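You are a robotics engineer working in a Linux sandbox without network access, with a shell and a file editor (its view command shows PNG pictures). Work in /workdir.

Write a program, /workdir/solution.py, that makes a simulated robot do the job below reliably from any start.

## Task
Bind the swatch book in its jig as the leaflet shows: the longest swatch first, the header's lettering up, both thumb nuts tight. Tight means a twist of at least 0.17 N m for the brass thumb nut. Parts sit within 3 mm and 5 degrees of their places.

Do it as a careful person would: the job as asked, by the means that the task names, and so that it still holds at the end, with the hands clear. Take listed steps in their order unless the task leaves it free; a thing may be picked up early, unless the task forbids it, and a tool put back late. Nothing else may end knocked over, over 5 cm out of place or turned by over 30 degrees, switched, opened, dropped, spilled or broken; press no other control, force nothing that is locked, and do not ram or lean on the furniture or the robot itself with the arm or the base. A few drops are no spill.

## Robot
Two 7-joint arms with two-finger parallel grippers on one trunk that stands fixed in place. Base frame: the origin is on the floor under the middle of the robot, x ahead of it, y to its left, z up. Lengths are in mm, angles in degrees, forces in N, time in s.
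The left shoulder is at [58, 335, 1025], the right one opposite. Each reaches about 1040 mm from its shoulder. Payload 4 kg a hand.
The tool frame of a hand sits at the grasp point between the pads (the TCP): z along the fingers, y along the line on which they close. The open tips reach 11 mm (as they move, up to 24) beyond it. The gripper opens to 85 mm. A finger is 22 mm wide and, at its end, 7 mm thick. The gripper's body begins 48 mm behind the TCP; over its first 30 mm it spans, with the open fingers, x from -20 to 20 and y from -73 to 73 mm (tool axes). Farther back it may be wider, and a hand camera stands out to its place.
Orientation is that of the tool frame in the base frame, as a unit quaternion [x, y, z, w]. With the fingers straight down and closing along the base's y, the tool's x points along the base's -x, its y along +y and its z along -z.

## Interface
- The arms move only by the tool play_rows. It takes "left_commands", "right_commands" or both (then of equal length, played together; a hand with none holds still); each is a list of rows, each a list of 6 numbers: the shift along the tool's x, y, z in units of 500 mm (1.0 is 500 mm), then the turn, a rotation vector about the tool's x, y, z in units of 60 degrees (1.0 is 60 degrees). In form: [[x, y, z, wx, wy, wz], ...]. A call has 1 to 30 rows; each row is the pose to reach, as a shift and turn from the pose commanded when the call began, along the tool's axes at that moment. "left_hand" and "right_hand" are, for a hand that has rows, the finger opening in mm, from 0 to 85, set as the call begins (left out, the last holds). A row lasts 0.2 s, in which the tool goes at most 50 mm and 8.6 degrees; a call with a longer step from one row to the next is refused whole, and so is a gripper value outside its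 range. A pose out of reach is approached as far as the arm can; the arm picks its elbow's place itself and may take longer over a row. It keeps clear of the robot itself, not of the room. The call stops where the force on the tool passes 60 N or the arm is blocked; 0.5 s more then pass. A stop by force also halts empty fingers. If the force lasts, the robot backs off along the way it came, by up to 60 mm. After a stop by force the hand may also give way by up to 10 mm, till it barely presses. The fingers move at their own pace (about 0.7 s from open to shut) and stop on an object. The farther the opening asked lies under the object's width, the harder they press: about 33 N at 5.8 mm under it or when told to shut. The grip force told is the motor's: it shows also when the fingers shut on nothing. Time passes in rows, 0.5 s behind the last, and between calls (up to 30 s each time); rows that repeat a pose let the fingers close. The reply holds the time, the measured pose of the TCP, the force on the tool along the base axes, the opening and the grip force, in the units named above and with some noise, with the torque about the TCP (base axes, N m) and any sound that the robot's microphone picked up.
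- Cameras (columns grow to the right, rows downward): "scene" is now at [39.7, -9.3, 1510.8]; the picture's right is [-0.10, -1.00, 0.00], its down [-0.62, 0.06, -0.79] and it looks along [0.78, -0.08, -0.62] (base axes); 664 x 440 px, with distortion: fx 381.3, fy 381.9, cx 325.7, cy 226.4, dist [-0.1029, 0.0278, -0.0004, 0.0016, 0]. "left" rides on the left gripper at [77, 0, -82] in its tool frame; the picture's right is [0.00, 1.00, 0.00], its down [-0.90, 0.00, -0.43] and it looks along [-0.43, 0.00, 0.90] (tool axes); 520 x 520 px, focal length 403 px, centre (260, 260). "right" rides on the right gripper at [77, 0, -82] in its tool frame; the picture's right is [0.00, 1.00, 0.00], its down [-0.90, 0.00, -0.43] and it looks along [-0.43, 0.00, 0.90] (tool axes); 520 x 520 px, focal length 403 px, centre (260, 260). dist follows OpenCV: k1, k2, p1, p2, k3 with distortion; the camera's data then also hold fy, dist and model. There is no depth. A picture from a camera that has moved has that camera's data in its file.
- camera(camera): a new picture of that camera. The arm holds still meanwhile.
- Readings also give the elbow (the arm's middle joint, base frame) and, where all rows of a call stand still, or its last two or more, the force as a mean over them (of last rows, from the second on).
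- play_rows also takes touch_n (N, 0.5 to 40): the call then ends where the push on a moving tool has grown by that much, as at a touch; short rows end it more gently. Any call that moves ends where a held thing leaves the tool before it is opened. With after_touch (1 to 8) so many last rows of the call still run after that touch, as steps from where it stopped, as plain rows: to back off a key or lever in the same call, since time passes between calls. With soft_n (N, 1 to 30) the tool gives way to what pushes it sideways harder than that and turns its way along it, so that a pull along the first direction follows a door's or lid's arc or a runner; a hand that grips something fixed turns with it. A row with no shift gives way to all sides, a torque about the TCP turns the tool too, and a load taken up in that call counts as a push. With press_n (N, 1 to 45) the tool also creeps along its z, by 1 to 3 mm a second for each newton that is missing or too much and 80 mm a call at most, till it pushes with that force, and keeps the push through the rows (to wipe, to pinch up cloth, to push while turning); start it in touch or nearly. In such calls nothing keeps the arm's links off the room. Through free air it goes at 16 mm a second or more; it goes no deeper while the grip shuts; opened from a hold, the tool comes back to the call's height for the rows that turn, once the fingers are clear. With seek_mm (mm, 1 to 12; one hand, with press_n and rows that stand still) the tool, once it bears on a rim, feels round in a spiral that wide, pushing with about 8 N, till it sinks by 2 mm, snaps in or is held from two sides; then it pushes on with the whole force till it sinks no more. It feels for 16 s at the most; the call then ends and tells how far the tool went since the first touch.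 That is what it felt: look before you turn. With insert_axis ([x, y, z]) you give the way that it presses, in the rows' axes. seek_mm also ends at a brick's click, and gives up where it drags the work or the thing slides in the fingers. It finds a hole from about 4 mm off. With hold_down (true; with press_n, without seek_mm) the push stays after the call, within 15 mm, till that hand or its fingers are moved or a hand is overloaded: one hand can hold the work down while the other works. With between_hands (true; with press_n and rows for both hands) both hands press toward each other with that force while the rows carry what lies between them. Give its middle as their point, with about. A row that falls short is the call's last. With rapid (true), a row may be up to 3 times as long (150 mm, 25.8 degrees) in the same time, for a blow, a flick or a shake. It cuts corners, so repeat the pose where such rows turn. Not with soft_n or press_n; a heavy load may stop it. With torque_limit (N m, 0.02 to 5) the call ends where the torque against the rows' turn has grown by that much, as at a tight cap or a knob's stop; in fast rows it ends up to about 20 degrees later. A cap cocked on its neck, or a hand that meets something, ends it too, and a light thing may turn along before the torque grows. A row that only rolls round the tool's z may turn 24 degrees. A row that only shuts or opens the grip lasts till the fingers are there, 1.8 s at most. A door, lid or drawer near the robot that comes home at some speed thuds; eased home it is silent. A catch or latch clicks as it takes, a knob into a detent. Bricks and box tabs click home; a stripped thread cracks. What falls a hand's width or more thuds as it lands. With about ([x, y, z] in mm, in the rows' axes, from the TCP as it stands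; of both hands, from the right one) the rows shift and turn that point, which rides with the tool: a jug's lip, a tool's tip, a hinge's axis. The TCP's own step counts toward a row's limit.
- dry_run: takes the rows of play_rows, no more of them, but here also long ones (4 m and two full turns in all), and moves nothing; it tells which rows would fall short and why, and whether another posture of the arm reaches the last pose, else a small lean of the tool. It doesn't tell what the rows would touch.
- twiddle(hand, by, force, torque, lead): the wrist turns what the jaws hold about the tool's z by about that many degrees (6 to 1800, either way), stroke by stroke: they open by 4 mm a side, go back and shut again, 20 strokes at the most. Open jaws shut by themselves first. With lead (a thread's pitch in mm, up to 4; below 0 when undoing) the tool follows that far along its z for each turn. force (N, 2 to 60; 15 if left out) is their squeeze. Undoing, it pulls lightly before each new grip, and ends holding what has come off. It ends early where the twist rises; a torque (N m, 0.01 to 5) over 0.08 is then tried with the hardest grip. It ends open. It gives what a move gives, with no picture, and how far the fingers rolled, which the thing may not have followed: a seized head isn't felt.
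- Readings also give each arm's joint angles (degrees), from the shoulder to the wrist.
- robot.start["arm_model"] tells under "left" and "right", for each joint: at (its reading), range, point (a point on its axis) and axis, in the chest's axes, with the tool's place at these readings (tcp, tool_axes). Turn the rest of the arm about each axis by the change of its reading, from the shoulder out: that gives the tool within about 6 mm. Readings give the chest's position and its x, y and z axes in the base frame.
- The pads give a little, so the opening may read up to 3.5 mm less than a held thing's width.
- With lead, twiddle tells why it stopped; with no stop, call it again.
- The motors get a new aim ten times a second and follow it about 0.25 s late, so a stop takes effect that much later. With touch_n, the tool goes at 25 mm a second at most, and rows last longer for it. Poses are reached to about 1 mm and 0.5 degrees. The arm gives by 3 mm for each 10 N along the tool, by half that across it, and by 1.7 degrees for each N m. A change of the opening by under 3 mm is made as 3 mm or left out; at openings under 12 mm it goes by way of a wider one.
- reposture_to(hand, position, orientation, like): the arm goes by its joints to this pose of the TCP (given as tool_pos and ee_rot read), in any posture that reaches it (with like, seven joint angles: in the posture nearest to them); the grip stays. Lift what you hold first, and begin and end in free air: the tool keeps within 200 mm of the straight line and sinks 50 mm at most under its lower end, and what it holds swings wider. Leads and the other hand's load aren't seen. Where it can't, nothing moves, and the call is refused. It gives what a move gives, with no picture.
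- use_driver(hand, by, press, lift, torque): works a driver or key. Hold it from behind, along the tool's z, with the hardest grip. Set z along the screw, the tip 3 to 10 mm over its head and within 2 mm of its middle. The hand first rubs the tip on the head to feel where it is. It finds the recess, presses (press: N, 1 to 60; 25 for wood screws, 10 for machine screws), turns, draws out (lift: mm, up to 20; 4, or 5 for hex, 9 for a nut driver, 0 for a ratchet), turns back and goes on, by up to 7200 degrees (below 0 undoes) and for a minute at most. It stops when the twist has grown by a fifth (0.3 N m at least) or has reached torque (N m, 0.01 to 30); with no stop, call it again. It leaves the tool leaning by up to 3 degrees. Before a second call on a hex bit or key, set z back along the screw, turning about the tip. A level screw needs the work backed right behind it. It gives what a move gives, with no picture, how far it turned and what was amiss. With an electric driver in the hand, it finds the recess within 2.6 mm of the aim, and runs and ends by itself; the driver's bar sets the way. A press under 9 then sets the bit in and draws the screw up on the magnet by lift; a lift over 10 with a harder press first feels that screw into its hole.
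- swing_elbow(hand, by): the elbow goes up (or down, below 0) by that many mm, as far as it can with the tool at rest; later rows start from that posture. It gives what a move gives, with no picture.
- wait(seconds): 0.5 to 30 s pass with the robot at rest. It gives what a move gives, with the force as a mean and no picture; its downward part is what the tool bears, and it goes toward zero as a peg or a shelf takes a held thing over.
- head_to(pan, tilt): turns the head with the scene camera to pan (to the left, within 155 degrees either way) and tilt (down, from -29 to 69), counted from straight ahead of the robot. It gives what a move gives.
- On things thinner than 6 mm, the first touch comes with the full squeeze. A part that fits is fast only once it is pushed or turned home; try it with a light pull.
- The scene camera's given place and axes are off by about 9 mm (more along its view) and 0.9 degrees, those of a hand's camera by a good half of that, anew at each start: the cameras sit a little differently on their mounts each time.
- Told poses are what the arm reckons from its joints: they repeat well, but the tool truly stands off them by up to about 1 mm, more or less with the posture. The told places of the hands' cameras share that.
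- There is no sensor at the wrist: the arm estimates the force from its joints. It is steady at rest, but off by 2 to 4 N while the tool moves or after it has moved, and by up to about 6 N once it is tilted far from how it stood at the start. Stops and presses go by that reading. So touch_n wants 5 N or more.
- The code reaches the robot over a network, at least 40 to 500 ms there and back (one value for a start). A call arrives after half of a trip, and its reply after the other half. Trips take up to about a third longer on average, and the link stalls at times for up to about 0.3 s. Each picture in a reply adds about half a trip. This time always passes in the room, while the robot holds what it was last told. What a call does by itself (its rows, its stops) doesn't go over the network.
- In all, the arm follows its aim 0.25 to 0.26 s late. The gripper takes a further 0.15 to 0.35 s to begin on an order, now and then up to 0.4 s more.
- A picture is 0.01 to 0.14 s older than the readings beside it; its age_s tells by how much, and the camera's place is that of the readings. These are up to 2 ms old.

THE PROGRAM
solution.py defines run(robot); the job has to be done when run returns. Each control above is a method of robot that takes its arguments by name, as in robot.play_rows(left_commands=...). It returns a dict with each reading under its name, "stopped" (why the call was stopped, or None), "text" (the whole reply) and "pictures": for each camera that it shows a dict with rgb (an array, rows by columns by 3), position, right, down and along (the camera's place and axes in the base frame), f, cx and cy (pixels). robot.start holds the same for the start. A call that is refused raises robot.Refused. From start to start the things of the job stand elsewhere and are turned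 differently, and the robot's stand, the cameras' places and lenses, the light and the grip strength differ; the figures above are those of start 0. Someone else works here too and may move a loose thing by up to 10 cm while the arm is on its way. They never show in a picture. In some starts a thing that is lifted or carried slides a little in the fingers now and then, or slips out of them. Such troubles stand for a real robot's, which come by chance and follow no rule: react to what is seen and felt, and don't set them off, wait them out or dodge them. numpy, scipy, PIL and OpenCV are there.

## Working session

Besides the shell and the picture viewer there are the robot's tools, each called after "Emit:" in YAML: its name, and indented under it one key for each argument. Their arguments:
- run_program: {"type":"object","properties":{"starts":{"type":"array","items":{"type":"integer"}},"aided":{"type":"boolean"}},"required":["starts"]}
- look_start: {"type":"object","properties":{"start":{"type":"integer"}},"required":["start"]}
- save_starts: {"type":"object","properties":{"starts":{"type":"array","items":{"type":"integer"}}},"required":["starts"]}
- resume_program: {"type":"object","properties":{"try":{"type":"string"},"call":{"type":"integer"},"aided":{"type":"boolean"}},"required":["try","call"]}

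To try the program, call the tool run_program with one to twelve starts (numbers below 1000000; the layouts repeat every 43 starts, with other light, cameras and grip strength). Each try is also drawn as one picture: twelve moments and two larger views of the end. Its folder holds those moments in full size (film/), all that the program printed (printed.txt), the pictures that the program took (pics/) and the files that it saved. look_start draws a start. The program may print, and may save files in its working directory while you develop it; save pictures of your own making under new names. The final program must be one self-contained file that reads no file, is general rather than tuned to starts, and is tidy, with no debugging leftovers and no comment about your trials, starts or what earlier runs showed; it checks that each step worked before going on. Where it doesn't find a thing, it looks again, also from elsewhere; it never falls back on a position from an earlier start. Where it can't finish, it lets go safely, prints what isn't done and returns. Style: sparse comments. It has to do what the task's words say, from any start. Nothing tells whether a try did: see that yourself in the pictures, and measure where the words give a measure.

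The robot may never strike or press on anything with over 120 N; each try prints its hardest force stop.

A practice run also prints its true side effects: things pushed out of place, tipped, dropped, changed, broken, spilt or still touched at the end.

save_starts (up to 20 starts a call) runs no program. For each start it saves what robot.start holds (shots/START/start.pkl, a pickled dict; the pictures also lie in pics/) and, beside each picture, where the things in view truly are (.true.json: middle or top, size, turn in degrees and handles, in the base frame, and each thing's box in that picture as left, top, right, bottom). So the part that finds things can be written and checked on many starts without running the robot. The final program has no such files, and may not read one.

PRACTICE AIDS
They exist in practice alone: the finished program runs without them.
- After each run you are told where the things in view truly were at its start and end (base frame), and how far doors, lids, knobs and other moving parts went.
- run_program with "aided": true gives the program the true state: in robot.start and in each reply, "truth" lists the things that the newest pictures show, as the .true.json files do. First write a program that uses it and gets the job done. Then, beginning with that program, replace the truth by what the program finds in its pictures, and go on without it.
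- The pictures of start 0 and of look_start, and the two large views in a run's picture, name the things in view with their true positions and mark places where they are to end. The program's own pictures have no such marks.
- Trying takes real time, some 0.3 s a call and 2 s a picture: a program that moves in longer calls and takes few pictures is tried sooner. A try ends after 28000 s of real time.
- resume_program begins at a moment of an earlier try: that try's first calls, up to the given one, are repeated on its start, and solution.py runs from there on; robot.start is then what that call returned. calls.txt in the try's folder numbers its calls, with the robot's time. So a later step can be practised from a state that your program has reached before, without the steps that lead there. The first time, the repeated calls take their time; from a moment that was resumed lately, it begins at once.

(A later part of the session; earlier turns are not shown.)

```bash
cd /workdir && ls && wc -l src/*.py && cat dev/build.sh && cat dev/hook.py && ls runs | tail -20
```

```text
__pycache__
dev
pics
runs
shots
solution.py
src
start0
   72 src/a_geom.py
  283 src/b_vision.py
  200 src/c_find.py
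  226 src/d_arm.py
  230 src/e_job.py
  168 src/f_plates.py
  276 src/g_nuts.py
   33 src/h_run.py
 1488 total
#!/bin/bash
cd /workdir
if [ "$1" = final ]; then cat src/*.py | grep -v '#D$' > solution.py; else cat src/*.py dev/hook.py $1 > solution.py; fi
python -m py_compile solution.py && wc -l solution.py


# ---- development only
import pickle, time, traceback
np.set_printoptions(precision=2, suppress=True, linewidth=250)
_N = dict(k=0, robot=None, f=None, views=[])
def vec(M): return np.r_[M[:3,3],Rot.from_matrix(M[:3,:3]).as_rotvec(degrees=True)]
class Spy:
    def __init__(s, r): s.r = r; s.start = r.start; s.Refused = r.Refused; s.n = 0; s.t = 0; s.truth = None; s.log = []
    def __getattr__(s, name):
        def call(**k):
            s.n += 1
            rep = getattr(s.r, name)(**k); s.t = rep.get('time', s.t)
            if name == 'camera': s.truth = rep.get('truth')
            for l in rep['text'].split('\n'):
                if l.startswith('sound') or 'microphone' in l: note('SOUND', l)
            return rep
        return call
def note(tag, *a, v=None, draw=None):
    R = _N['robot']
    if R is None: return
    txt = ' '.join(f'{x:.2f}' if isinstance(x, float) else str(x).replace('\n', '').replace('array', '') for x in a)
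    if v is not None:
        _N['k'] += 1; txt += f" [v{_N['k']}]"
        items = [(T, e(v.eye(T))) for T, e in draw if T is not None]
        pickle.dump(dict(tag=tag, rgb=v.rgb.astype(np.uint8), cam=v.cam, free=v.free, f=v.f, c=v.c, items=items, truth=R.truth, tool=v.arm.tool, ground=v.arm.ground, width=v.arm.read('width')), open(f"v{_N['k']}.pkl", 'wb'))
    _N['f'].write(f'{R.n} t{R.t:.0f} {tag}: {txt}\n'); _N['f'].flush()
_run = run
def run(robot):
    _N['robot'] = Spy(robot); _N['f'] = open('out.txt', 'w')
    try: _run(_N['robot'])
    except Exception:
        _N['f'].write(traceback.format_exc()); _N['f'].flush(); print(traceback.format_exc()[-400:])
011_start1
011_start11
011_start12
011_start16
011_start18
011_start19
011_start2
011_start3
011_start5
011_start7
011_start8
012_start16
013_start1
013_start18
013_start19
013_start2
013_start3
013_start8
014_start2
015_start19
```

```bash
cd /workdir && cat src/a_geom.py src/b_vision.py
```

```text
"""Binds the swatch book: four swatches by length, the header, then two thumb nuts."""
import copy
import functools
import itertools

import cv2
import numpy as np
from scipy.spatial.transform import Rotation as Rot

# The parts, in mm. A plate's frame lies on its top face midway between the holes, x toward the bound end.
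UP = np.array([0.0, 0.0, 1.0])


class Trouble(Exception):
    pass


# ---------------------------------------------------------------- geometry

def frame(p=(0, 0, 0), R=np.eye(3)):
    T = np.eye(4)
    T[:3, :3], T[:3, 3] = R, p
    return T


def level(p, yaw=0.0):
    return frame(p, Rot.from_euler('z', yaw, degrees=True).as_matrix())


def nudge(d):
    return frame(d[:3], Rot.from_rotvec(d[3:], degrees=True).as_matrix())


def apply(T, P):
    return np.asarray(P, float) @ T[:3, :3].T + T[:3, 3]


def inv(T):
    return np.linalg.inv(T)


def unit(v):
    return v / np.maximum(np.linalg.norm(v, axis=-1, keepdims=True), 1e-9)


def bearing(v):
    return np.degrees(np.arctan2(v[1], v[0]))


def toward(yaw):
    return np.array([np.cos(np.radians(yaw)), np.sin(np.radians(yaw)), 0.0])


def wrap(a):
    return (a + 180) % 360 - 180


def tilt(T):
    return np.degrees(np.arccos(np.clip(T[2, 2], -1, 1)))


def levelled(T):
    return level(T[:3, 3], bearing(T[:3, 0]))


def raised(T, by):
    return frame(by * UP) @ T


def gap(a, b):
    return float(np.linalg.norm(np.subtract(a[:2], b[:2])))


def grid(*axes):
    return np.array(list(itertools.product(*axes)), float)


def span(half, step):
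    return np.arange(-half, half + 1e-6, step)


# ---------------------------------------------------------------- models: edge samples, as rows of point and tangent

def segment(a, b, pitch=3.0):
    a, b = np.array(a, float), np.array(b, float)
    n = max(2, int(np.linalg.norm(b - a) / pitch))
    P = a + (b - a) * ((np.arange(n) + 0.5) / n)[:, None]
    return np.hstack([P, np.tile(unit(b - a), (n, 1))])


def outward(E):
    return np.cross(E[:, 3:], UP)


def facing(E, eye):
    return np.sum((eye - E[:, :3]) * outward(E), 1)


def circle(centre, r, n):
    a = np.arange(n) * 2 * np.pi / n
    out = np.stack([np.cos(a), np.sin(a), 0 * a], 1)
    return np.hstack([centre + r * out, np.cross(UP, out)])


def flanks(centre, r, z0, z1, eye, pitch):
    """The two outlines of an upright cylinder."""
    d = (eye - centre) * [1, 1, 0]
    if np.linalg.norm(d) < 2 * r + 5:
        return np.zeros((0, 6))
    side = r * unit(np.cross(UP, d))
    return np.vstack([segment(centre + s * side + z0 * UP, centre + s * side + z1 * UP, pitch) for s in (1, -1)])


class Plate:
    def __init__(self, name, length, width, thick, head, bevel=0.0):
        self.name, self.length, self.width, self.thick = name, length, width, thick
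        self.head, self.tail = head, head - length
        h, t, w, r, z = head, self.tail, width / 2, 5, -bevel
        pitch = max(2.0, length / 100)
        self.sides = [segment([h, r - w, z], [h, w - r, z], pitch), segment([h - r, w, z], [t + r, w, z], 1.5 * pitch),
                      segment([t, w - r, z], [t, r - w, z], pitch), segment([t + r, -w, z], [h - r, -w, z], 1.5 * pitch)]
        self.rim = np.vstack(self.sides)

    def outline(self, eye):
        """The top face's edges, without those that a side face shows next to."""
        return self.rim[facing(self.rim, eye) < 0.05 * eye[2]]

    def marks(self, eye):
        """The eyelets."""
        E = np.vstack([circle(c, 3.5, 32) for c in HOLES])
        return np.vstack([E[facing(E, eye) > 0]] + [circle(c, 5.7, 32) for c in HOLES])

    def edges(self, eye):
        return np.vstack([self.outline(eye), self.marks(eye)])

    def rough(self, eye):
        """The edges that are not mistaken from a few mm off."""
        return self.edges(eye)

    def hull(self, T):
        return apply(T, grid((self.head, self.tail), (-self.width / 2, self.width / 2), (0, -self.thick)))

    def box(self, T, below=0.0):
        depth = self.thick + below
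        return T @ frame([self.head - self.length / 2, 0, -depth / 2]), np.array([self.length, self.width, depth]) / 2

    def risers(self, T):
        """The two bars of the jig under a plate in its own place."""
        apart = min(40, self.length / 2 - 14.5)
        return [(T @ frame([self.head - self.length / 2 + s * apart, 0, -self.thick - 4]), np.array([4, 20, 4])) for s in (-1, 1)]


class Header(Plate):
    def marks(self, eye):
        """The straight strokes of the lettering."""
        upright = (-21.9, -20.0, -14.3, -12.45, -10.9, -3.55, -2.05, 6.2, 13.55)
        E = np.vstack([segment([x, -23, 0], [x, -17, 0], 1.0) for x in upright]
                      + [segment([a, y, 0], [b, y, 0], 1.0) for a, b, y in ((-21.5, -16, -24.7), (-1.5, 4, -24.7), (-1.5, 4, -16.1))])
        return np.vstack([E, E * [-1, -1, 1, -1, -1, 1]])

    def rough(self, eye):
        return self.outline(eye)


HOLES = np.array([[28.5, 0, 0], [-28.5, 0, 0]])
SWATCHES = [Plate(f'{n} mm swatch', n, 54, 6, 45.5) for n in (225, 190, 155, 120)]
HEADER = Header('header', 91, 54, 9, 45.5, bevel=0.45)
PLATES = SWATCHES + [HEADER]
BACK = Plate('back', 256, 62, 8, 50.5, bevel=0.4)
BOARD = Plate('jig', 680, 300, 12, 340)
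POST_HEIGHT = 44.0
STOPS = [(x, y, (16, 5)) for x in (-100, 100) for y in (-36.5, 36.5)] + [(x, 0, (5, 21)) for x in (-133, 133)]


def hole_edges(eye):
    return np.vstack([circle(c, 3.5, 32) for c in HOLES])


def post_edges(eye, base, posts=HOLES):
    """The posts, from a height over the back upward."""
    E = []
    for c in posts:
        shoulder = circle(c + (POST_HEIGHT - 1) * UP, 3, 16)
        E += [circle(c + POST_HEIGHT * UP, 2, 12), shoulder[facing(shoulder, eye) < 0.5 * eye[2]],
              flanks(c, 3, max(base + 1, POST_HEIGHT - 20), POST_HEIGHT - 1, eye, 1.0)]
    return np.vstack(E)


def nut_edges(eye):
    """A nut's frame lies in the middle of its knurled disc; the collar points down."""
    rings = [(12.05, 5, 48), (12.25, -4.6, 32), (3.3, 5, 24), (3.3, -9, 32), (6.8, -8.8, 24)]
    E = np.vstack([circle(z * UP, r, n) for r, z, n in rings]
                  + [flanks(0 * UP, 12.5, -4, 4, eye, 1.2), flanks(0 * UP, 7, -8.5, -5.5, eye, 1.0)])
    Q = E[:, None, :3] + unit(eye - E[:, :3])[:, None] * np.arange(1, 26, 1.5)[:, None]
    r, z = np.hypot(Q[..., 0], Q[..., 1]), Q[..., 2]
    return E[~np.any((r > 3.32) & ((r < 11.8) & (abs(z) < 4.8) | (r < 6.5) & (z < 0) & (z > -8.6)), 1)]


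def tip_reach(width):
    """How far the finger tips stand beyond the TCP."""
    return np.sqrt(57.5 ** 2 - (width / 2 - 5.5) ** 2) - 33


def finger_edges(width):
    z, E = tip_reach(width), []
    for s in (1, -1):
        y = s * width * 0.502
        E += [segment([x, y + s * out, z - 35.5], [x, y + s * out, z - 6], 1.5) for x, out in ((11, 6.6), (11, 1.45), (-11, 0))]
        E += [segment([-6, y, z], [6, y, z], 1.0), segment([11, y + 2 * s, z - 37.6], [11, y + 6 * s, z - 37.6], 1.0)]
    return np.vstack(E)


def finger_hulls(width):
    z, y = tip_reach(width), width / 2
    pad = np.vstack([grid((-11, 11), (y, y + 7), (z, z - 38)), grid((-8, 8), (y + 13,), (z - 10, z - 38))])
    links = np.vstack([grid((-14, 14), (y + 1, y + 22), (z - 36,)), grid((-20, 20), (10, 73), (-30, -48))])
    return [hull * [1, s, 1] for hull in (pad, links) for s in (1, -1)]


# ---------------------------------------------------------------- pictures

class View:
    def __init__(self, pic):
        self.rgb = pic['rgb'].astype(np.float32)
        self.tone = cv2.GaussianBlur((self.rgb / 100) ** 1.6, (0, 0), 0.7)
        self.log = np.log(cv2.GaussianBlur(self.rgb, (0, 0), 1.0) + 8)
        self.cam = frame(pic['position'], np.array([pic['right'], pic['down'], pic['along']]).T)
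        self.f = np.array([pic['f'], pic.get('fy', pic['f'])])
        self.c = np.array([pic['cx'], pic['cy']]) - 0.5
        self.dist = pic.get('dist')
        self.free = np.zeros(self.rgb.shape[:2], np.uint8)
        self.free[4:-4, 4:-4] = 1

    def project(self, P):
        Q = (P - self.cam[:3, 3]) @ self.cam[:3, :3]
        q = Q[..., :2] / np.maximum(Q[..., 2:], 1e-3)
        if self.dist is not None:
            r2 = np.minimum(np.sum(q * q, -1, keepdims=True), 2)
            q = q * (1 + self.dist[0] * r2 + self.dist[1] * r2 * r2)
        return np.clip(q * self.f + self.c, -1e4, 1e4)

    def on_plane(self, uv, z):
        q = (np.asarray(uv, float) - self.c) / self.f
        ray = np.concatenate([q, np.ones_like(q[..., :1])], -1) @ self.cam[:3, :3].T
        return self.cam[:3, 3] + ray * (z - self.cam[2, 3]) / ray[..., 2:]

    def eye(self, T):
        return apply(inv(T), self.cam[:3, 3])

    def sample(self, img, uv):
        flat = uv.reshape(len(uv), -1, 2).astype(np.float32)
        return cv2.remap(img, flat, None, cv2.INTER_LINEAR).reshape(uv.shape[:-1] + img.shape[2:])

    def colour(self, P):
        return self.sample(self.log, self.project(P))

    def sees(self, P):
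        return self.sample(self.free, self.project(P)) > 0 if len(P) else np.zeros(0, bool)

    def stencil(self, hulls, margin=0):
        mask = np.zeros_like(self.free)
        for P in hulls:
            ring = cv2.convexHull(np.round(self.project(P)).astype(np.int32))
            cv2.fillConvexPoly(mask, ring, 1)
            if margin:
                cv2.polylines(mask, [ring], True, 1, 2 * margin)
        return mask > 0

    def without(self, hulls, margin=3):
        """This view, blind to what these bodies hide."""
        v = copy.copy(self)
        v.free = self.free * ~self.stencil(hulls, margin)
        return v

    def normals(self, T, E):
        uv = self.project(apply(T, E[:, :3]))
        t = unit(self.project(apply(T, E[:, :3] + 0.1 * E[:, 3:])) - uv)
        return uv, t, t[:, ::-1] * [1, -1]

    def seek(self, T, E, reach):
        """For each edge sample: its place and normal in the picture, and the offset and strength of the edge there."""
        uv, t, n = self.normals(T, E)
        s = np.arange(-reach - 1, reach + 1.1, 0.5)
        line = uv[:, None] + s[:, None] * n[:, None]
        tone = sum(self.sample(self.tone, line + k * t[:, None]) for k in (-1, 0, 1)) / 3
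        g = np.linalg.norm(tone[:, 2:] - tone[:, :-2], axis=2)
        peak = (g[:, 1:-1] >= g[:, :-2]) & (g[:, 1:-1] >= g[:, 2:])
        strength = peak * g[:, 1:-1] / (1.6 * tone[:, 2:-2].mean(2) + 0.3)
        s = s[2:-2]
        k = np.argmax(np.sqrt(strength) * np.exp(-0.5 * (s / reach) ** 2), 1)
        i = np.arange(len(k))
        a, b, c = g[i, k], g[i, k + 1], g[i, k + 2]
        return uv, n, s[k] + 0.25 * np.clip((c - a) / np.maximum(2 * b - a - c, 1e-6), -1, 1), strength[i, k]

    def match(self, T, E, shifts, blur=1.0):
        """How well the edges meet the picture's, for each of many shifts of the model."""
        if not len(E):
            return np.zeros(len(shifts))
        n = 1.5 * blur * self.normals(T, E)[2]
        log = cv2.GaussianBlur(self.log, (0, 0), blur)
        uv = self.project(apply(T, E[:, :3]) + shifts[:, None])
        step = np.linalg.norm(self.sample(log, uv + n) - self.sample(log, uv - n), axis=2)
        return np.sum(step / (step + 0.3) * self.sample(self.free, uv), 1)


def support(views, edges, T, within=1.2):
    """The share of a model's edges in view that the pictures bear out."""
    hits = []
    for v in views:
        E = edges(v.eye(T))
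        E = E[v.sees(apply(T, E[:, :3]))]
        if len(E):
            _, _, off, strength = v.seek(T, E, within + 1)
            hits += list((abs(off) < within) & (strength > 0.035))
    return float(np.mean(hits)) if len(hits) >= 10 else 0.0


def snap(views, edges, T, shifts, blur=1.0):
    score = sum(v.match(T, edges(v.eye(T)), shifts, blur) for v in views)
    return frame(shifts[np.argmax(score)]) @ T


def fit(terms, T, sigma, reaches=(8, 4, 2.5, 2)):
    """Moves the pose T, by about sigma (mm, degrees), till the edges of each (view, edges) lie on the picture's."""
    sigma = np.array(sigma, float)
    x = np.zeros(6)
    for reach in reaches:
        now, found = T @ nudge(x), []
        for v, edges in terms:
            E = edges(v.eye(now))
            E = E[v.sees(apply(now, E[:, :3]))]
            if len(E):
                uv, n, off, strength = v.seek(now, E, reach)
                found.append((v, E[:, :3], n, np.sum(uv * n, 1) + off, np.clip(strength / 0.1, 0, 1) ** 2))
        if not found:
            break

        def misfit(x):
            now = T @ nudge(x)
            return np.concatenate([np.sum(v.project(apply(now, P)) * n, 1) - d for v, P, n, d, _ in found])

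        weight = np.concatenate([f[-1] for f in found])
        r = misfit(x)
        J = np.stack([(misfit(x + 0.01 * e) - r) / 0.01 for e in np.eye(6)], 1)
        step = np.zeros(6)
        for width in (1.0, 0.6, 0.4, 0.3, 0.25, 0.25):
            w = weight / (1 + ((r + J @ step) / (width * reach)) ** 2) ** 2
            step = -np.linalg.solve(J.T * w @ J + np.diag(sigma ** -2.0), J.T * w @ r + x / sigma ** 2)
        x = x + step
    return T @ nudge(x)


def each(views, edges):
    return [(v, edges) for v in views]
```

```bash
cd /workdir && cat src/c_find.py src/d_arm.py
```

```text
# ---------------------------------------------------------------- finding things

def find_camera(shots, told):
    """The camera's true pose in the tool frame, from pictures of the fingers; shots are (view, opening)."""
    terms = []
    for v, width in shots:
        v.cam = np.eye(4)
        terms.append((v, lambda eye, E=finger_edges(width): E))
    T = inv(told)
    shifts = grid(span(20, 2), span(20, 2), span(28, 2))
    score = sum(v.match(T, edges(None)[::3], shifts, 2.5) for v, edges in terms)
    tries = [fit(terms, frame(s) @ T, [5, 5, 5, 0.7, 0.7, 0.7], (8, 6, 4, 3, 2, 2)) for s in shifts[np.argsort(-score)[:4]]]
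    quality = [np.mean([support([v], edges, T, 0.9) for v, edges in terms]) for T in tries]
    return inv(tries[np.argmax(quality)]) if max(quality) > 0.8 else None


def find_patch(views, plate, T, shifts, turns, band, warmer=1):
    """The pose of a rectangle that is warmer in colour than what lies round it, or cooler, and its contrast."""
    E = plate.rim[::5]
    best = (0.0, T)
    for turn in turns:
        now = T @ level((0, 0, 0), turn)
        inner, outer = (apply(now, E[:, :3] + s * band * outward(E)) + shifts[:, None] for s in (-1, 1))
        total, count = 0, 0.2 * len(E)
        for v in views:
            step = warmer * (v.colour(inner) - v.colour(outer))
            seen = v.sees(inner) & v.sees(outer)
            total = total + np.sum(np.clip(step[..., 0] - step[..., 2], -0.1, 0.4) / 0.4 * seen, 1)
            count = count + seen.sum(1)
        score = total / count
        if score.max() > best[0]:
            best = (score.max(), frame(shifts[score > score.max() - 0.01].mean(0)) @ now)
    return best[1], best[0]


def find_board(views, T):
    T, _ = find_patch(views, BOARD, T, grid(span(48, 8), span(48, 8), span(60, 15)), span(6, 3), 8)
    T, _ = find_patch(views, BOARD, T, grid(span(9, 3), span(9, 3), span(12, 4)), span(1.5, 1.5), 3)
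    T = fit(each(views, BOARD.outline), T, [5, 5, 8, 0.01, 0.01, 2], (10, 6, 4, 2.5, 2))
    return T if support(views, BOARD.outline, T, 3) > 0.5 else None


def find_back(views, board):
    """The back lies lengthwise in the jig; the posts tell which is its bound end."""
    T = board @ frame([BACK.length / 2 - BACK.head, 0, BACK.thick])
    T, score = find_patch(views, BACK, T, grid(span(72, 3), span(72, 3), [0]), [0], 4, -1)
    T = fit(each(views, BACK.outline), T, [3, 3, 1, 0.01, 0.01, 2], (8, 5, 3, 2))
    ends = [T, T @ level([BACK.head + BACK.tail, 0, 0], 180)]
    shifts = grid(span(2, 1), span(2, 1), [0])
    T = max(ends, key=lambda T: sum(v.match(T, post_edges(v.eye(T), 0), shifts).max() for v in views))
    note('back', score, support(views, BACK.outline, T, 2.0))  #D
    return T if score > 0.4 and support(views, BACK.outline, T, 2.0) > 0.5 else None


def dark_spots(v, z):
    """Pixels that look like a hole in something about z high."""
    r = 3.5 * v.f[0] / np.linalg.norm(v.on_plane(v.c, z) - v.cam[:3, 3])
    grey = v.log.mean(2)
    core = cv2.GaussianBlur(grey, (0, 0), 0.45 * r)
    ring = cv2.GaussianBlur(grey, (0, 0), 0.35 * r)
    around = [cv2.warpAffine(ring, np.c_[np.eye(2), 2.1 * r * toward(a)[:2]], grey.shape[::-1], borderMode=cv2.BORDER_REPLICATE)
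              for a in range(0, 360, 30)]
    depth = (np.sort(around, 0)[1] - core) * v.free
    rows, cols = np.nonzero((depth > 0.2) & (depth >= cv2.dilate(depth, np.ones((2 * int(2 * r) + 1,) * 2))))
    return np.stack([cols, rows], 1)[np.argsort(-depth[rows, cols])[:25]].astype(float)


def contrast(views, T, E):
    """The step in colour across a straight piece of outline, in the view that shows it best."""
    best = 0.0
    for v in views:
        inner, outer = (apply(T, E[:, :3] + s * outward(E)) for s in (-2.0, 3.0))
        seen = v.sees(inner) & v.sees(outer)
        if seen.sum() >= 0.3 * len(E):
            best = max(best, np.linalg.norm(np.median((v.colour(inner) - v.colour(outer))[seen], 0)))
    return best


def plate_score(views, plate, T):
    """High only where both ends, and both sides up to the tail, show."""
    head, left, tail, right = plate.sides
    pieces = head, tail, left[-12:], right[:12], left[:12], right[-12:]
    return min(contrast(views, T, E) for E in pieces)


def fit_plate(views, plate, T, sigma, reach=8):
    T = fit(each(views, plate.rough), T, sigma, [r for r in (12, 8, 5, 3, 2) if r <= reach])
    return fit(each(views, plate.edges), T, sigma, (2, 1.5))


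def refit_plate(views, plate, T):
    """The pose of a plate that is roughly known: lying level, unless a tilt fits clearly better."""
    free = fit_plate(views, plate, T, [3, 3, 3, 3, 3, 2])
    flat = fit_plate(views, plate, levelled(free), [2, 2, 3, 0.02, 0.02, 1], 5)
    return free if support(views, plate.edges, free) > support(views, plate.edges, flat) + 0.12 else flat


def best_view(views, P):
    return max(views, key=lambda v: v.sees(P).mean() - gap(v.project(P.mean(0)), v.c) / 2000)


def find_plates(views, board, wanted):
    """Pairs of holes give the candidates; the outline tells which plate it is."""
    z = board[2, 3] + 12
    found = {}
    for v in views:
        for pair in itertools.combinations(dark_spots(v, z), 2):
            a, b = v.on_plane(pair, z)
            top = v.cam[2, 3] - (v.cam[2, 3] - z) * 57 / max(gap(a, b), 1)
            if not z - 32 < top < z + 60:
                continue
            a, b = v.on_plane(pair, top)
            T = fit([(v, hole_edges)], level((a + b) / 2, bearing(a - b)), [2, 2, 3, 0.1, 0.1, 2], (3, 2))
            for now in (T, T @ level((0, 0, 0), 180)):
                if min(contrast([v], now, E) for E in (HEADER.sides[1], HEADER.sides[3])) < 0.04:
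                    break
                now = fit([(v, lambda eye: np.vstack([HEADER.sides[i] for i in (0, 1, 3)] + [hole_edges(eye)]))],
                          now, [2, 2, 5, 0.1, 1, 2], (4, 3, 2))
                for plate in wanted:
                    pose = fit([(v, plate.rough)], now, [1, 1, 3, 2, 4, 1], (5, 3, 2))
                    quality = support([v], plate.rough, pose)
                    score = min(plate_score(views, plate, pose), 0.3) * quality
                    if quality > 0.55 and score > max(0.035, found.get(plate, (0,))[0]):
                        found[plate] = score, pose
    return {plate: refit_plate([best_view(views, apply(T, plate.rim[:, :3]))], plate, T) for plate, (_, T) in found.items()}


def find_tip(views, guess, within):
    """The top of a post seen from above, a small bright disc with a darker chamfer round it; or None."""
    ring = circle(0 * UP, 1, 24)[:, :3]
    rays = []
    for v in views:
        grey, best = cv2.GaussianBlur(np.log(v.rgb.mean(2) + 8), (0, 0), 0.6), guess
        for half, step in ((within, 0.25), (0.3, 0.05)):
            P = best + grid(span(half, step), span(half, step), [0])
            inner, outer = (v.sample(grey, v.project(P[:, None] + r * ring)) for r in (1.6, 2.4))
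            score = ((inner - outer).mean(1) - (inner - outer).std(1)) * v.sees(P)
            best = P[np.argmax(score)]
        note('tip', best, score.max(), v=v, draw=[(frame(best), lambda eye: circle(0 * UP, 2, 12))])  #D
        if score.max() > 0.1:
            rays.append((v, v.project(best)))
    if not rays:
        return None
    P = min(([v.on_plane(uv, guess[2] + dz) for v, uv in rays] for dz in span(3, 0.1)),
            key=lambda P: gap(P[0], P[-1]) + 0.05 * abs(P[0][2] - guess[2]))
    return np.mean(P, 0) if gap(P[0], P[-1]) < 0.6 else None


def brass_mask(v, ground):
    """Brass is yellower than the board, whose colour in this camera is ground; a glare is nearly white."""
    d = v.log - ground
    yellow = (d[..., 1] - d[..., 2] > 0.24) & (abs(d[..., 0] - d[..., 1]) < 0.25)
    glare = (v.rgb[..., :2].min(2) > 225) & (v.rgb[..., 0] >= v.rgb[..., 2])
    return ((yellow | glare) & (v.free > 0)).astype(np.uint8)


def find_brass(v, ground, z):
    """Places of nut-sized patches of brass."""
    scale = v.f[0] / np.linalg.norm(v.on_plane(v.c, z) - v.cam[:3, 3])
    disc = cv2.getStructuringElement(cv2.MORPH_ELLIPSE, (2 * int(2.5 * scale) + 1,) * 2)
    mask = cv2.morphologyEx(cv2.morphologyEx(brass_mask(v, ground), cv2.MORPH_CLOSE, disc), cv2.MORPH_OPEN, disc)
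    places = []
    for contour in cv2.findContours(mask, cv2.RETR_EXTERNAL, cv2.CHAIN_APPROX_NONE)[0]:
        P = v.on_plane(contour[:, 0], z)[:, :2].astype(np.float32)
        centre, size, _ = cv2.minAreaRect(P)
        if 16 < max(size) < 42 and 150 < cv2.contourArea(P) < 950:
            places.append(np.array([*centre, z]))
    return places


def nut_hulls(T):
    return [apply(T, np.vstack([circle(z * UP, r, 20)[:, :3] for z in ends])) for r, ends in ((12.4, (-4.8, 4.8)), (7, (-9, -5)))]


def nut_score(views, grounds, T):
    """How well a nut in this pose explains the brass and the edges in the pictures."""
    overlaps = []
    for v, ground in zip(views, grounds):
        hulls = nut_hulls(T)
        model, near = (v.stencil(hulls, m) & (v.free > 0) for m in (0, 12))
        bore = v.stencil([apply(T, circle(z * UP, 3.6, 12)[:, :3]) for z in (5, -9) if z * v.eye(T)[2] > z * z])
        brass = (brass_mask(v, ground) > 0) & near
        overlaps.append(np.sum(brass & model & ~bore) / max(np.sum((brass | model) & ~bore), 1))
    return np.mean(overlaps) * support(views, nut_edges, T)


def find_nut(views, grounds, place):
    """The pose of the nut near this place, however it lies, and its score."""
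    leans = [(0, 0), (180, 0)] + [(35, a) for a in range(0, 360, 60)] + [(90, a) for a in range(0, 360, 45)]
    best = (0.0, None)
    for lean, way in leans:
        T = frame(place, Rot.from_euler('ZY', [way, lean], degrees=True).as_matrix())
        T = snap(views, lambda eye: nut_edges(eye)[::2], T, grid(span(3, 1.5), span(3, 1.5), span(6, 3)), 2.0)
        T = fit(each(views, nut_edges), T, [5, 5, 5, 20, 20, 0.01], (8, 6, 4, 3, 2))
        score = nut_score(views, grounds, T)
        if score > best[0]:
            best = (score, T)
    return best[1], best[0]


# ---------------------------------------------------------------- the arms

WRIST, REACH = 309.5, 728.0


def attitude(heading, pitch=0.0, roll=0.0):
    """The camera's side faces the heading; with a pitch above 0 the fingers point that way too."""
    return Rot.from_euler('ZXY', [heading, 180 + roll, pitch], degrees=True).as_matrix()


def angles(R, near):
    heading, roll, pitch = Rot.from_matrix(R * [1, -1, -1]).as_euler('ZXY', degrees=True)
    return np.array([near + wrap(heading - near), -pitch, roll])


def pinch(point, heading, pitch, width, depth, back=0.0):
    """The tool's pose with this point between the pads, their lowest corners so much deeper, drawn back so far."""
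    lean = np.radians(abs(pitch))
    inset = depth / (np.sin(lean) + np.cos(lean))
    R = attitude(heading, pitch)
    across = (inset - 11) * np.clip(pitch / 10, -1, 1)
    deep = (depth - (11 - abs(across)) * np.sin(lean)) / np.cos(lean)
    return frame(point - back * np.sign(pitch) * toward(heading) - R @ [across, 0, tip_reach(width) - deep], R)


@functools.lru_cache(maxsize=None)
def hand_points(width):
    z, y = tip_reach(width), width / 2
    half = np.vstack([grid(span(11, 5.5), (y, y + 7), z - np.array([0, 5, 10, 18, 28, 38])),
                      grid((-8, 8), (y + 13,), (z - 12, z - 25)), grid((-14, 14), (y + 22,), (z - 38,)),
                      grid((-20, 20), (50, 73), (-35, -48, -78)), grid((-20, 0, 20), (0, 12, 25), (-48,)),
                      grid((-45, 45), (0, 30), (-90, -140, -200)), grid((60, 97), (0, 25), (-65, -100))])
    return np.vstack([half, half * [1, -1, 1]])


def distance(P, T, half, corner=0.0):
    """From points to a box with rounded upright corners."""
    q = abs((P - T[:3, 3]) @ T[:3, :3]) - half
    side = q[:, :2] + corner
    d = np.stack([np.linalg.norm(np.maximum(side, 0), axis=1) + np.minimum(side.max(1), 0) - corner, q[:, 2]], 1)
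    return np.min(np.linalg.norm(np.maximum(d, 0), axis=1) + np.minimum(d.max(1), 0))


class Arm:
    def __init__(self, robot, side):
        self.robot, self.side, self.last = robot, side, robot.start
        self.sign = 1 if side == 'left' else -1
        self.shoulder = np.array(robot.start['chest position']) + [60, 330 * self.sign, 0]
        self.park = frame([500, 600 * self.sign, 1030], attitude(30 * self.sign))
        self.eye = inv(self.tool) @ View(robot.start['pictures'][side]).cam
        self.held = self.taken_at = None
        self.floor = 900.0
        self.ground = None
        self.resync()

    def read(self, name):
        return self.last[f'{self.side}_{name}']

    @property
    def tool(self):
        return frame(self.read('tool_pos'), Rot.from_quat(self.read('ee_rot')).as_matrix())

    @property
    def aim(self):
        return frame(self.state[:3], attitude(*self.state[3:]))

    def azimuth(self, p):
        return bearing(p - self.shoulder)

    def state_of(self, T):
        return np.r_[T[:3, 3], angles(T[:3, :3], self.azimuth(T[:3, 3]))]

    def resync(self):
        """Takes the measured pose for the commanded one; the last joint tells how far the hand is wound."""
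        T = self.tool
        wound = self.azimuth(T[:3, 3]) - self.sign * self.read('joint angles')[6]
        self.state = np.r_[T[:3, 3], angles(T[:3, :3], wound)]

    def stretch(self, T):
        return np.linalg.norm(T[:3, 3] - WRIST * T[:3, 2] - self.shoulder)

    def overreach(self, wrist):
        """How much too far from the shoulder the wrist is on the level; below 0, how much too near."""
        rise = wrist[2] - self.shoulder[2]
        near = max(110 + np.sqrt(max(314 ** 2 - (406 - rise) ** 2, 0)), 280)
        out = gap(wrist, self.shoulder)
        return out - min(max(out, near), np.sqrt(max(REACH ** 2 - rise ** 2, 0)))

    def reaches(self, T, lift=60.0):
        wrist = T[:3, 3] - WRIST * T[:3, 2]
        wound = wrap(bearing(T[:3, 0] - T[:3, 2] * T[2, 0] / min(T[2, 2], -0.1)) - self.azimuth(wrist))
        return abs(wound) < 150 and wrist[0] > 230 and not self.overreach(wrist) and not self.overreach(wrist + lift * UP)

    def line(self, a, b, step=45.0, turn=8.0):
        n = max(1, int(np.ceil(max(np.linalg.norm(b[:3] - a[:3]) / step, np.linalg.norm(b[3:] - a[3:]) / turn))))
        return [a + (b - a) * k / n for k in range(1, n + 1)]

    def within_reach(self, state):
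        wrist = state[:3] - WRIST * attitude(*state[3:])[:, 2]
        over = self.overreach(wrist)
        return state - np.r_[toward(self.azimuth(wrist)) * (over - np.clip(over, -2, 2)), 0, 0, 0]

    def rows(self, states):
        back = inv(self.aim)
        steps = [back @ frame(s[:3], attitude(*s[3:])) for s in states]
        return {f'{self.side}_commands': [[*T[:3, 3] / 500, *Rot.from_matrix(T[:3, :3]).as_rotvec(degrees=True) / 60]
                                          for T in steps]}

    def play(self, states, opening=None, free=True, **options):
        """Plays the rows; True if they ran to their end. Only a touch that was asked for may end them early."""
        if opening is not None:
            options[f'{self.side}_hand'] = float(opening)
        for i in range(0, len(states), 30):
            part = states[i:i + 30]
            self.last = self.robot.play_rows(**self.rows(part), **options)
            stopped = self.last['stopped'] or ('out of reach' in self.last['text'] and 'a pose was out of reach')
            if stopped:
                note('stop', self.side, [l for l in self.last['text'].split('\n') if 'stop' in l or 'reach' in l])  #D
                self.resync()
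            else:
                self.state = part[-1]
                if free:
                    self.state = (self.state + np.r_[self.tool[:3, 3], angles(self.tool[:3, :3], self.state[3])]) / 2
            if self.held and not self.holds():
                raise Trouble('it slipped out of the fingers')
            if stopped and 'touch_n' not in options:
                raise Trouble(stopped)
            if stopped:
                return False
        return True

    def holds(self):
        if self.held and self.read('width') < self.held - 4.5:
            self.held = None
        return self.held is not None

    def move(self, T, step=45.0, turn=8.0, **options):
        return self.play(self.line(self.state, self.state_of(T), step, turn), **options)

    def route(self, a, b):
        """Up to the safe height, across, and down."""
        stops = [s + np.r_[0, 0, max(self.floor - s[2], 0), 0, 0, 0] for s in (a, b)]
        return [a, *stops, b]

    def raise_elbow(self):
        """The elbow drifts round the line from shoulder to wrist; this swings it back to the top."""
        axis = unit(apply(self.tool, -WRIST * UP) - self.shoulder)
        out, up = (v - axis * (v @ axis) for v in (self.read('elbow') - self.shoulder, UP))
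        rise = (unit(up) * np.linalg.norm(out) - out)[2]
        if unit(out) @ unit(up) < 0.9 and rise > 8:
            note('swing', self.side, np.degrees(np.arccos(unit(out) @ unit(up))), rise, self.read('joint angles'))  #D
            self.last = self.robot.swing_elbow(hand=self.side, by=float(rise))
            note('swung', self.read('elbow'), self.read('joint angles'), vec(inv(self.aim) @ self.tool), self.last['text'].split('\n')[-1])  #D
            self.resync()

    def path(self, stops, step=45.0):
        """Rows through these states, bent so as to stay in reach."""
        bent = [self.within_reach(s) for a, b in zip(stops, stops[1:]) if np.linalg.norm(b - a) > 0.01
                for s in self.line(a, b, 0.85 * step, 7.5) + [b]] or stops[-1:]
        return [s for a, b in zip(stops[:1] + bent, bent) for s in self.line(a, b, step)]

    def travel(self, T, opening=None):
        self.raise_elbow()
        states = self.path(self.route(self.state, self.state_of(T)))
        for part in np.array_split(states, len(states) // 16 + 1):
            self.play(self.line(self.state, part[0]) + list(part[1:]), opening)
            self.raise_elbow()

    def could_visit(self, poses):
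        states = [self.state]
        for T in poses:
            states += self.route(states[-1], self.state_of(T))[1:]
        dense = [self.within_reach(s) for a, b in zip(states, states[1:]) if np.linalg.norm(b - a) > 0.01
                 for s in self.line(a, b, 300.0, 45.0)]
        try:
            reply = self.robot.dry_run(**self.rows(dense[:30]))
        except self.robot.Refused:
            return True
        note('dry', reply['text'][:400])  #D
        return 'short by' not in reply['text']

    def place_exactly(self, T):
        self.move(T, 15.0, 4.0)
        for _ in range(4):
            self.rest()
            if gap(self.tool[:3, 3], T[:3, 3]) < 0.25:
                break
            self.move(T)

    def rest(self):
        self.last = self.robot.wait(seconds=0.5)

    def set_fingers(self, opening):
        self.play([self.state], opening, free=False)

    def picture(self):
        v = View(self.robot.camera(camera=self.side)['pictures'][self.side])
        v.cam, v.arm = self.tool @ self.eye, self
        return v.without([apply(self.tool, hull) for hull in finger_hulls(self.read('width'))])

    def calibrate(self):
        shots = []
        for opening in (25, 85):
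            self.set_fingers(opening)
            self.rest()
            shots.append((View(self.robot.camera(camera=self.side)['pictures'][self.side]), self.read('width')))
        eye = find_camera(shots, self.eye)
        if eye is not None:
            self.eye = eye
        return eye is not None

    def viewpoint(self, target, far, heading=None, pitch=25):
        """A pose in reach from which the camera looks at the target, or None."""
        straight = self.azimuth(target)
        heading = straight if heading is None else heading
        ray = unit(self.eye[:3, :3] @ [0, -0.08, 1])
        choices = itertools.product(range(-15, 61, 5), (0, 0.25, 0.5, 0.75, 1))
        for lean, share in sorted(choices, key=lambda c: abs(c[0] - pitch) + 30 * c[1]):
            R = attitude(heading + share * wrap(straight - heading), lean)
            back = max(far, (self.floor + (R @ self.eye[:3, 3])[2] - target[2]) / -(R @ ray)[2])
            T = frame(target - R @ (ray * back + self.eye[:3, 3]), R)
            if self.reaches(T, 0):
                return T
        return None
```

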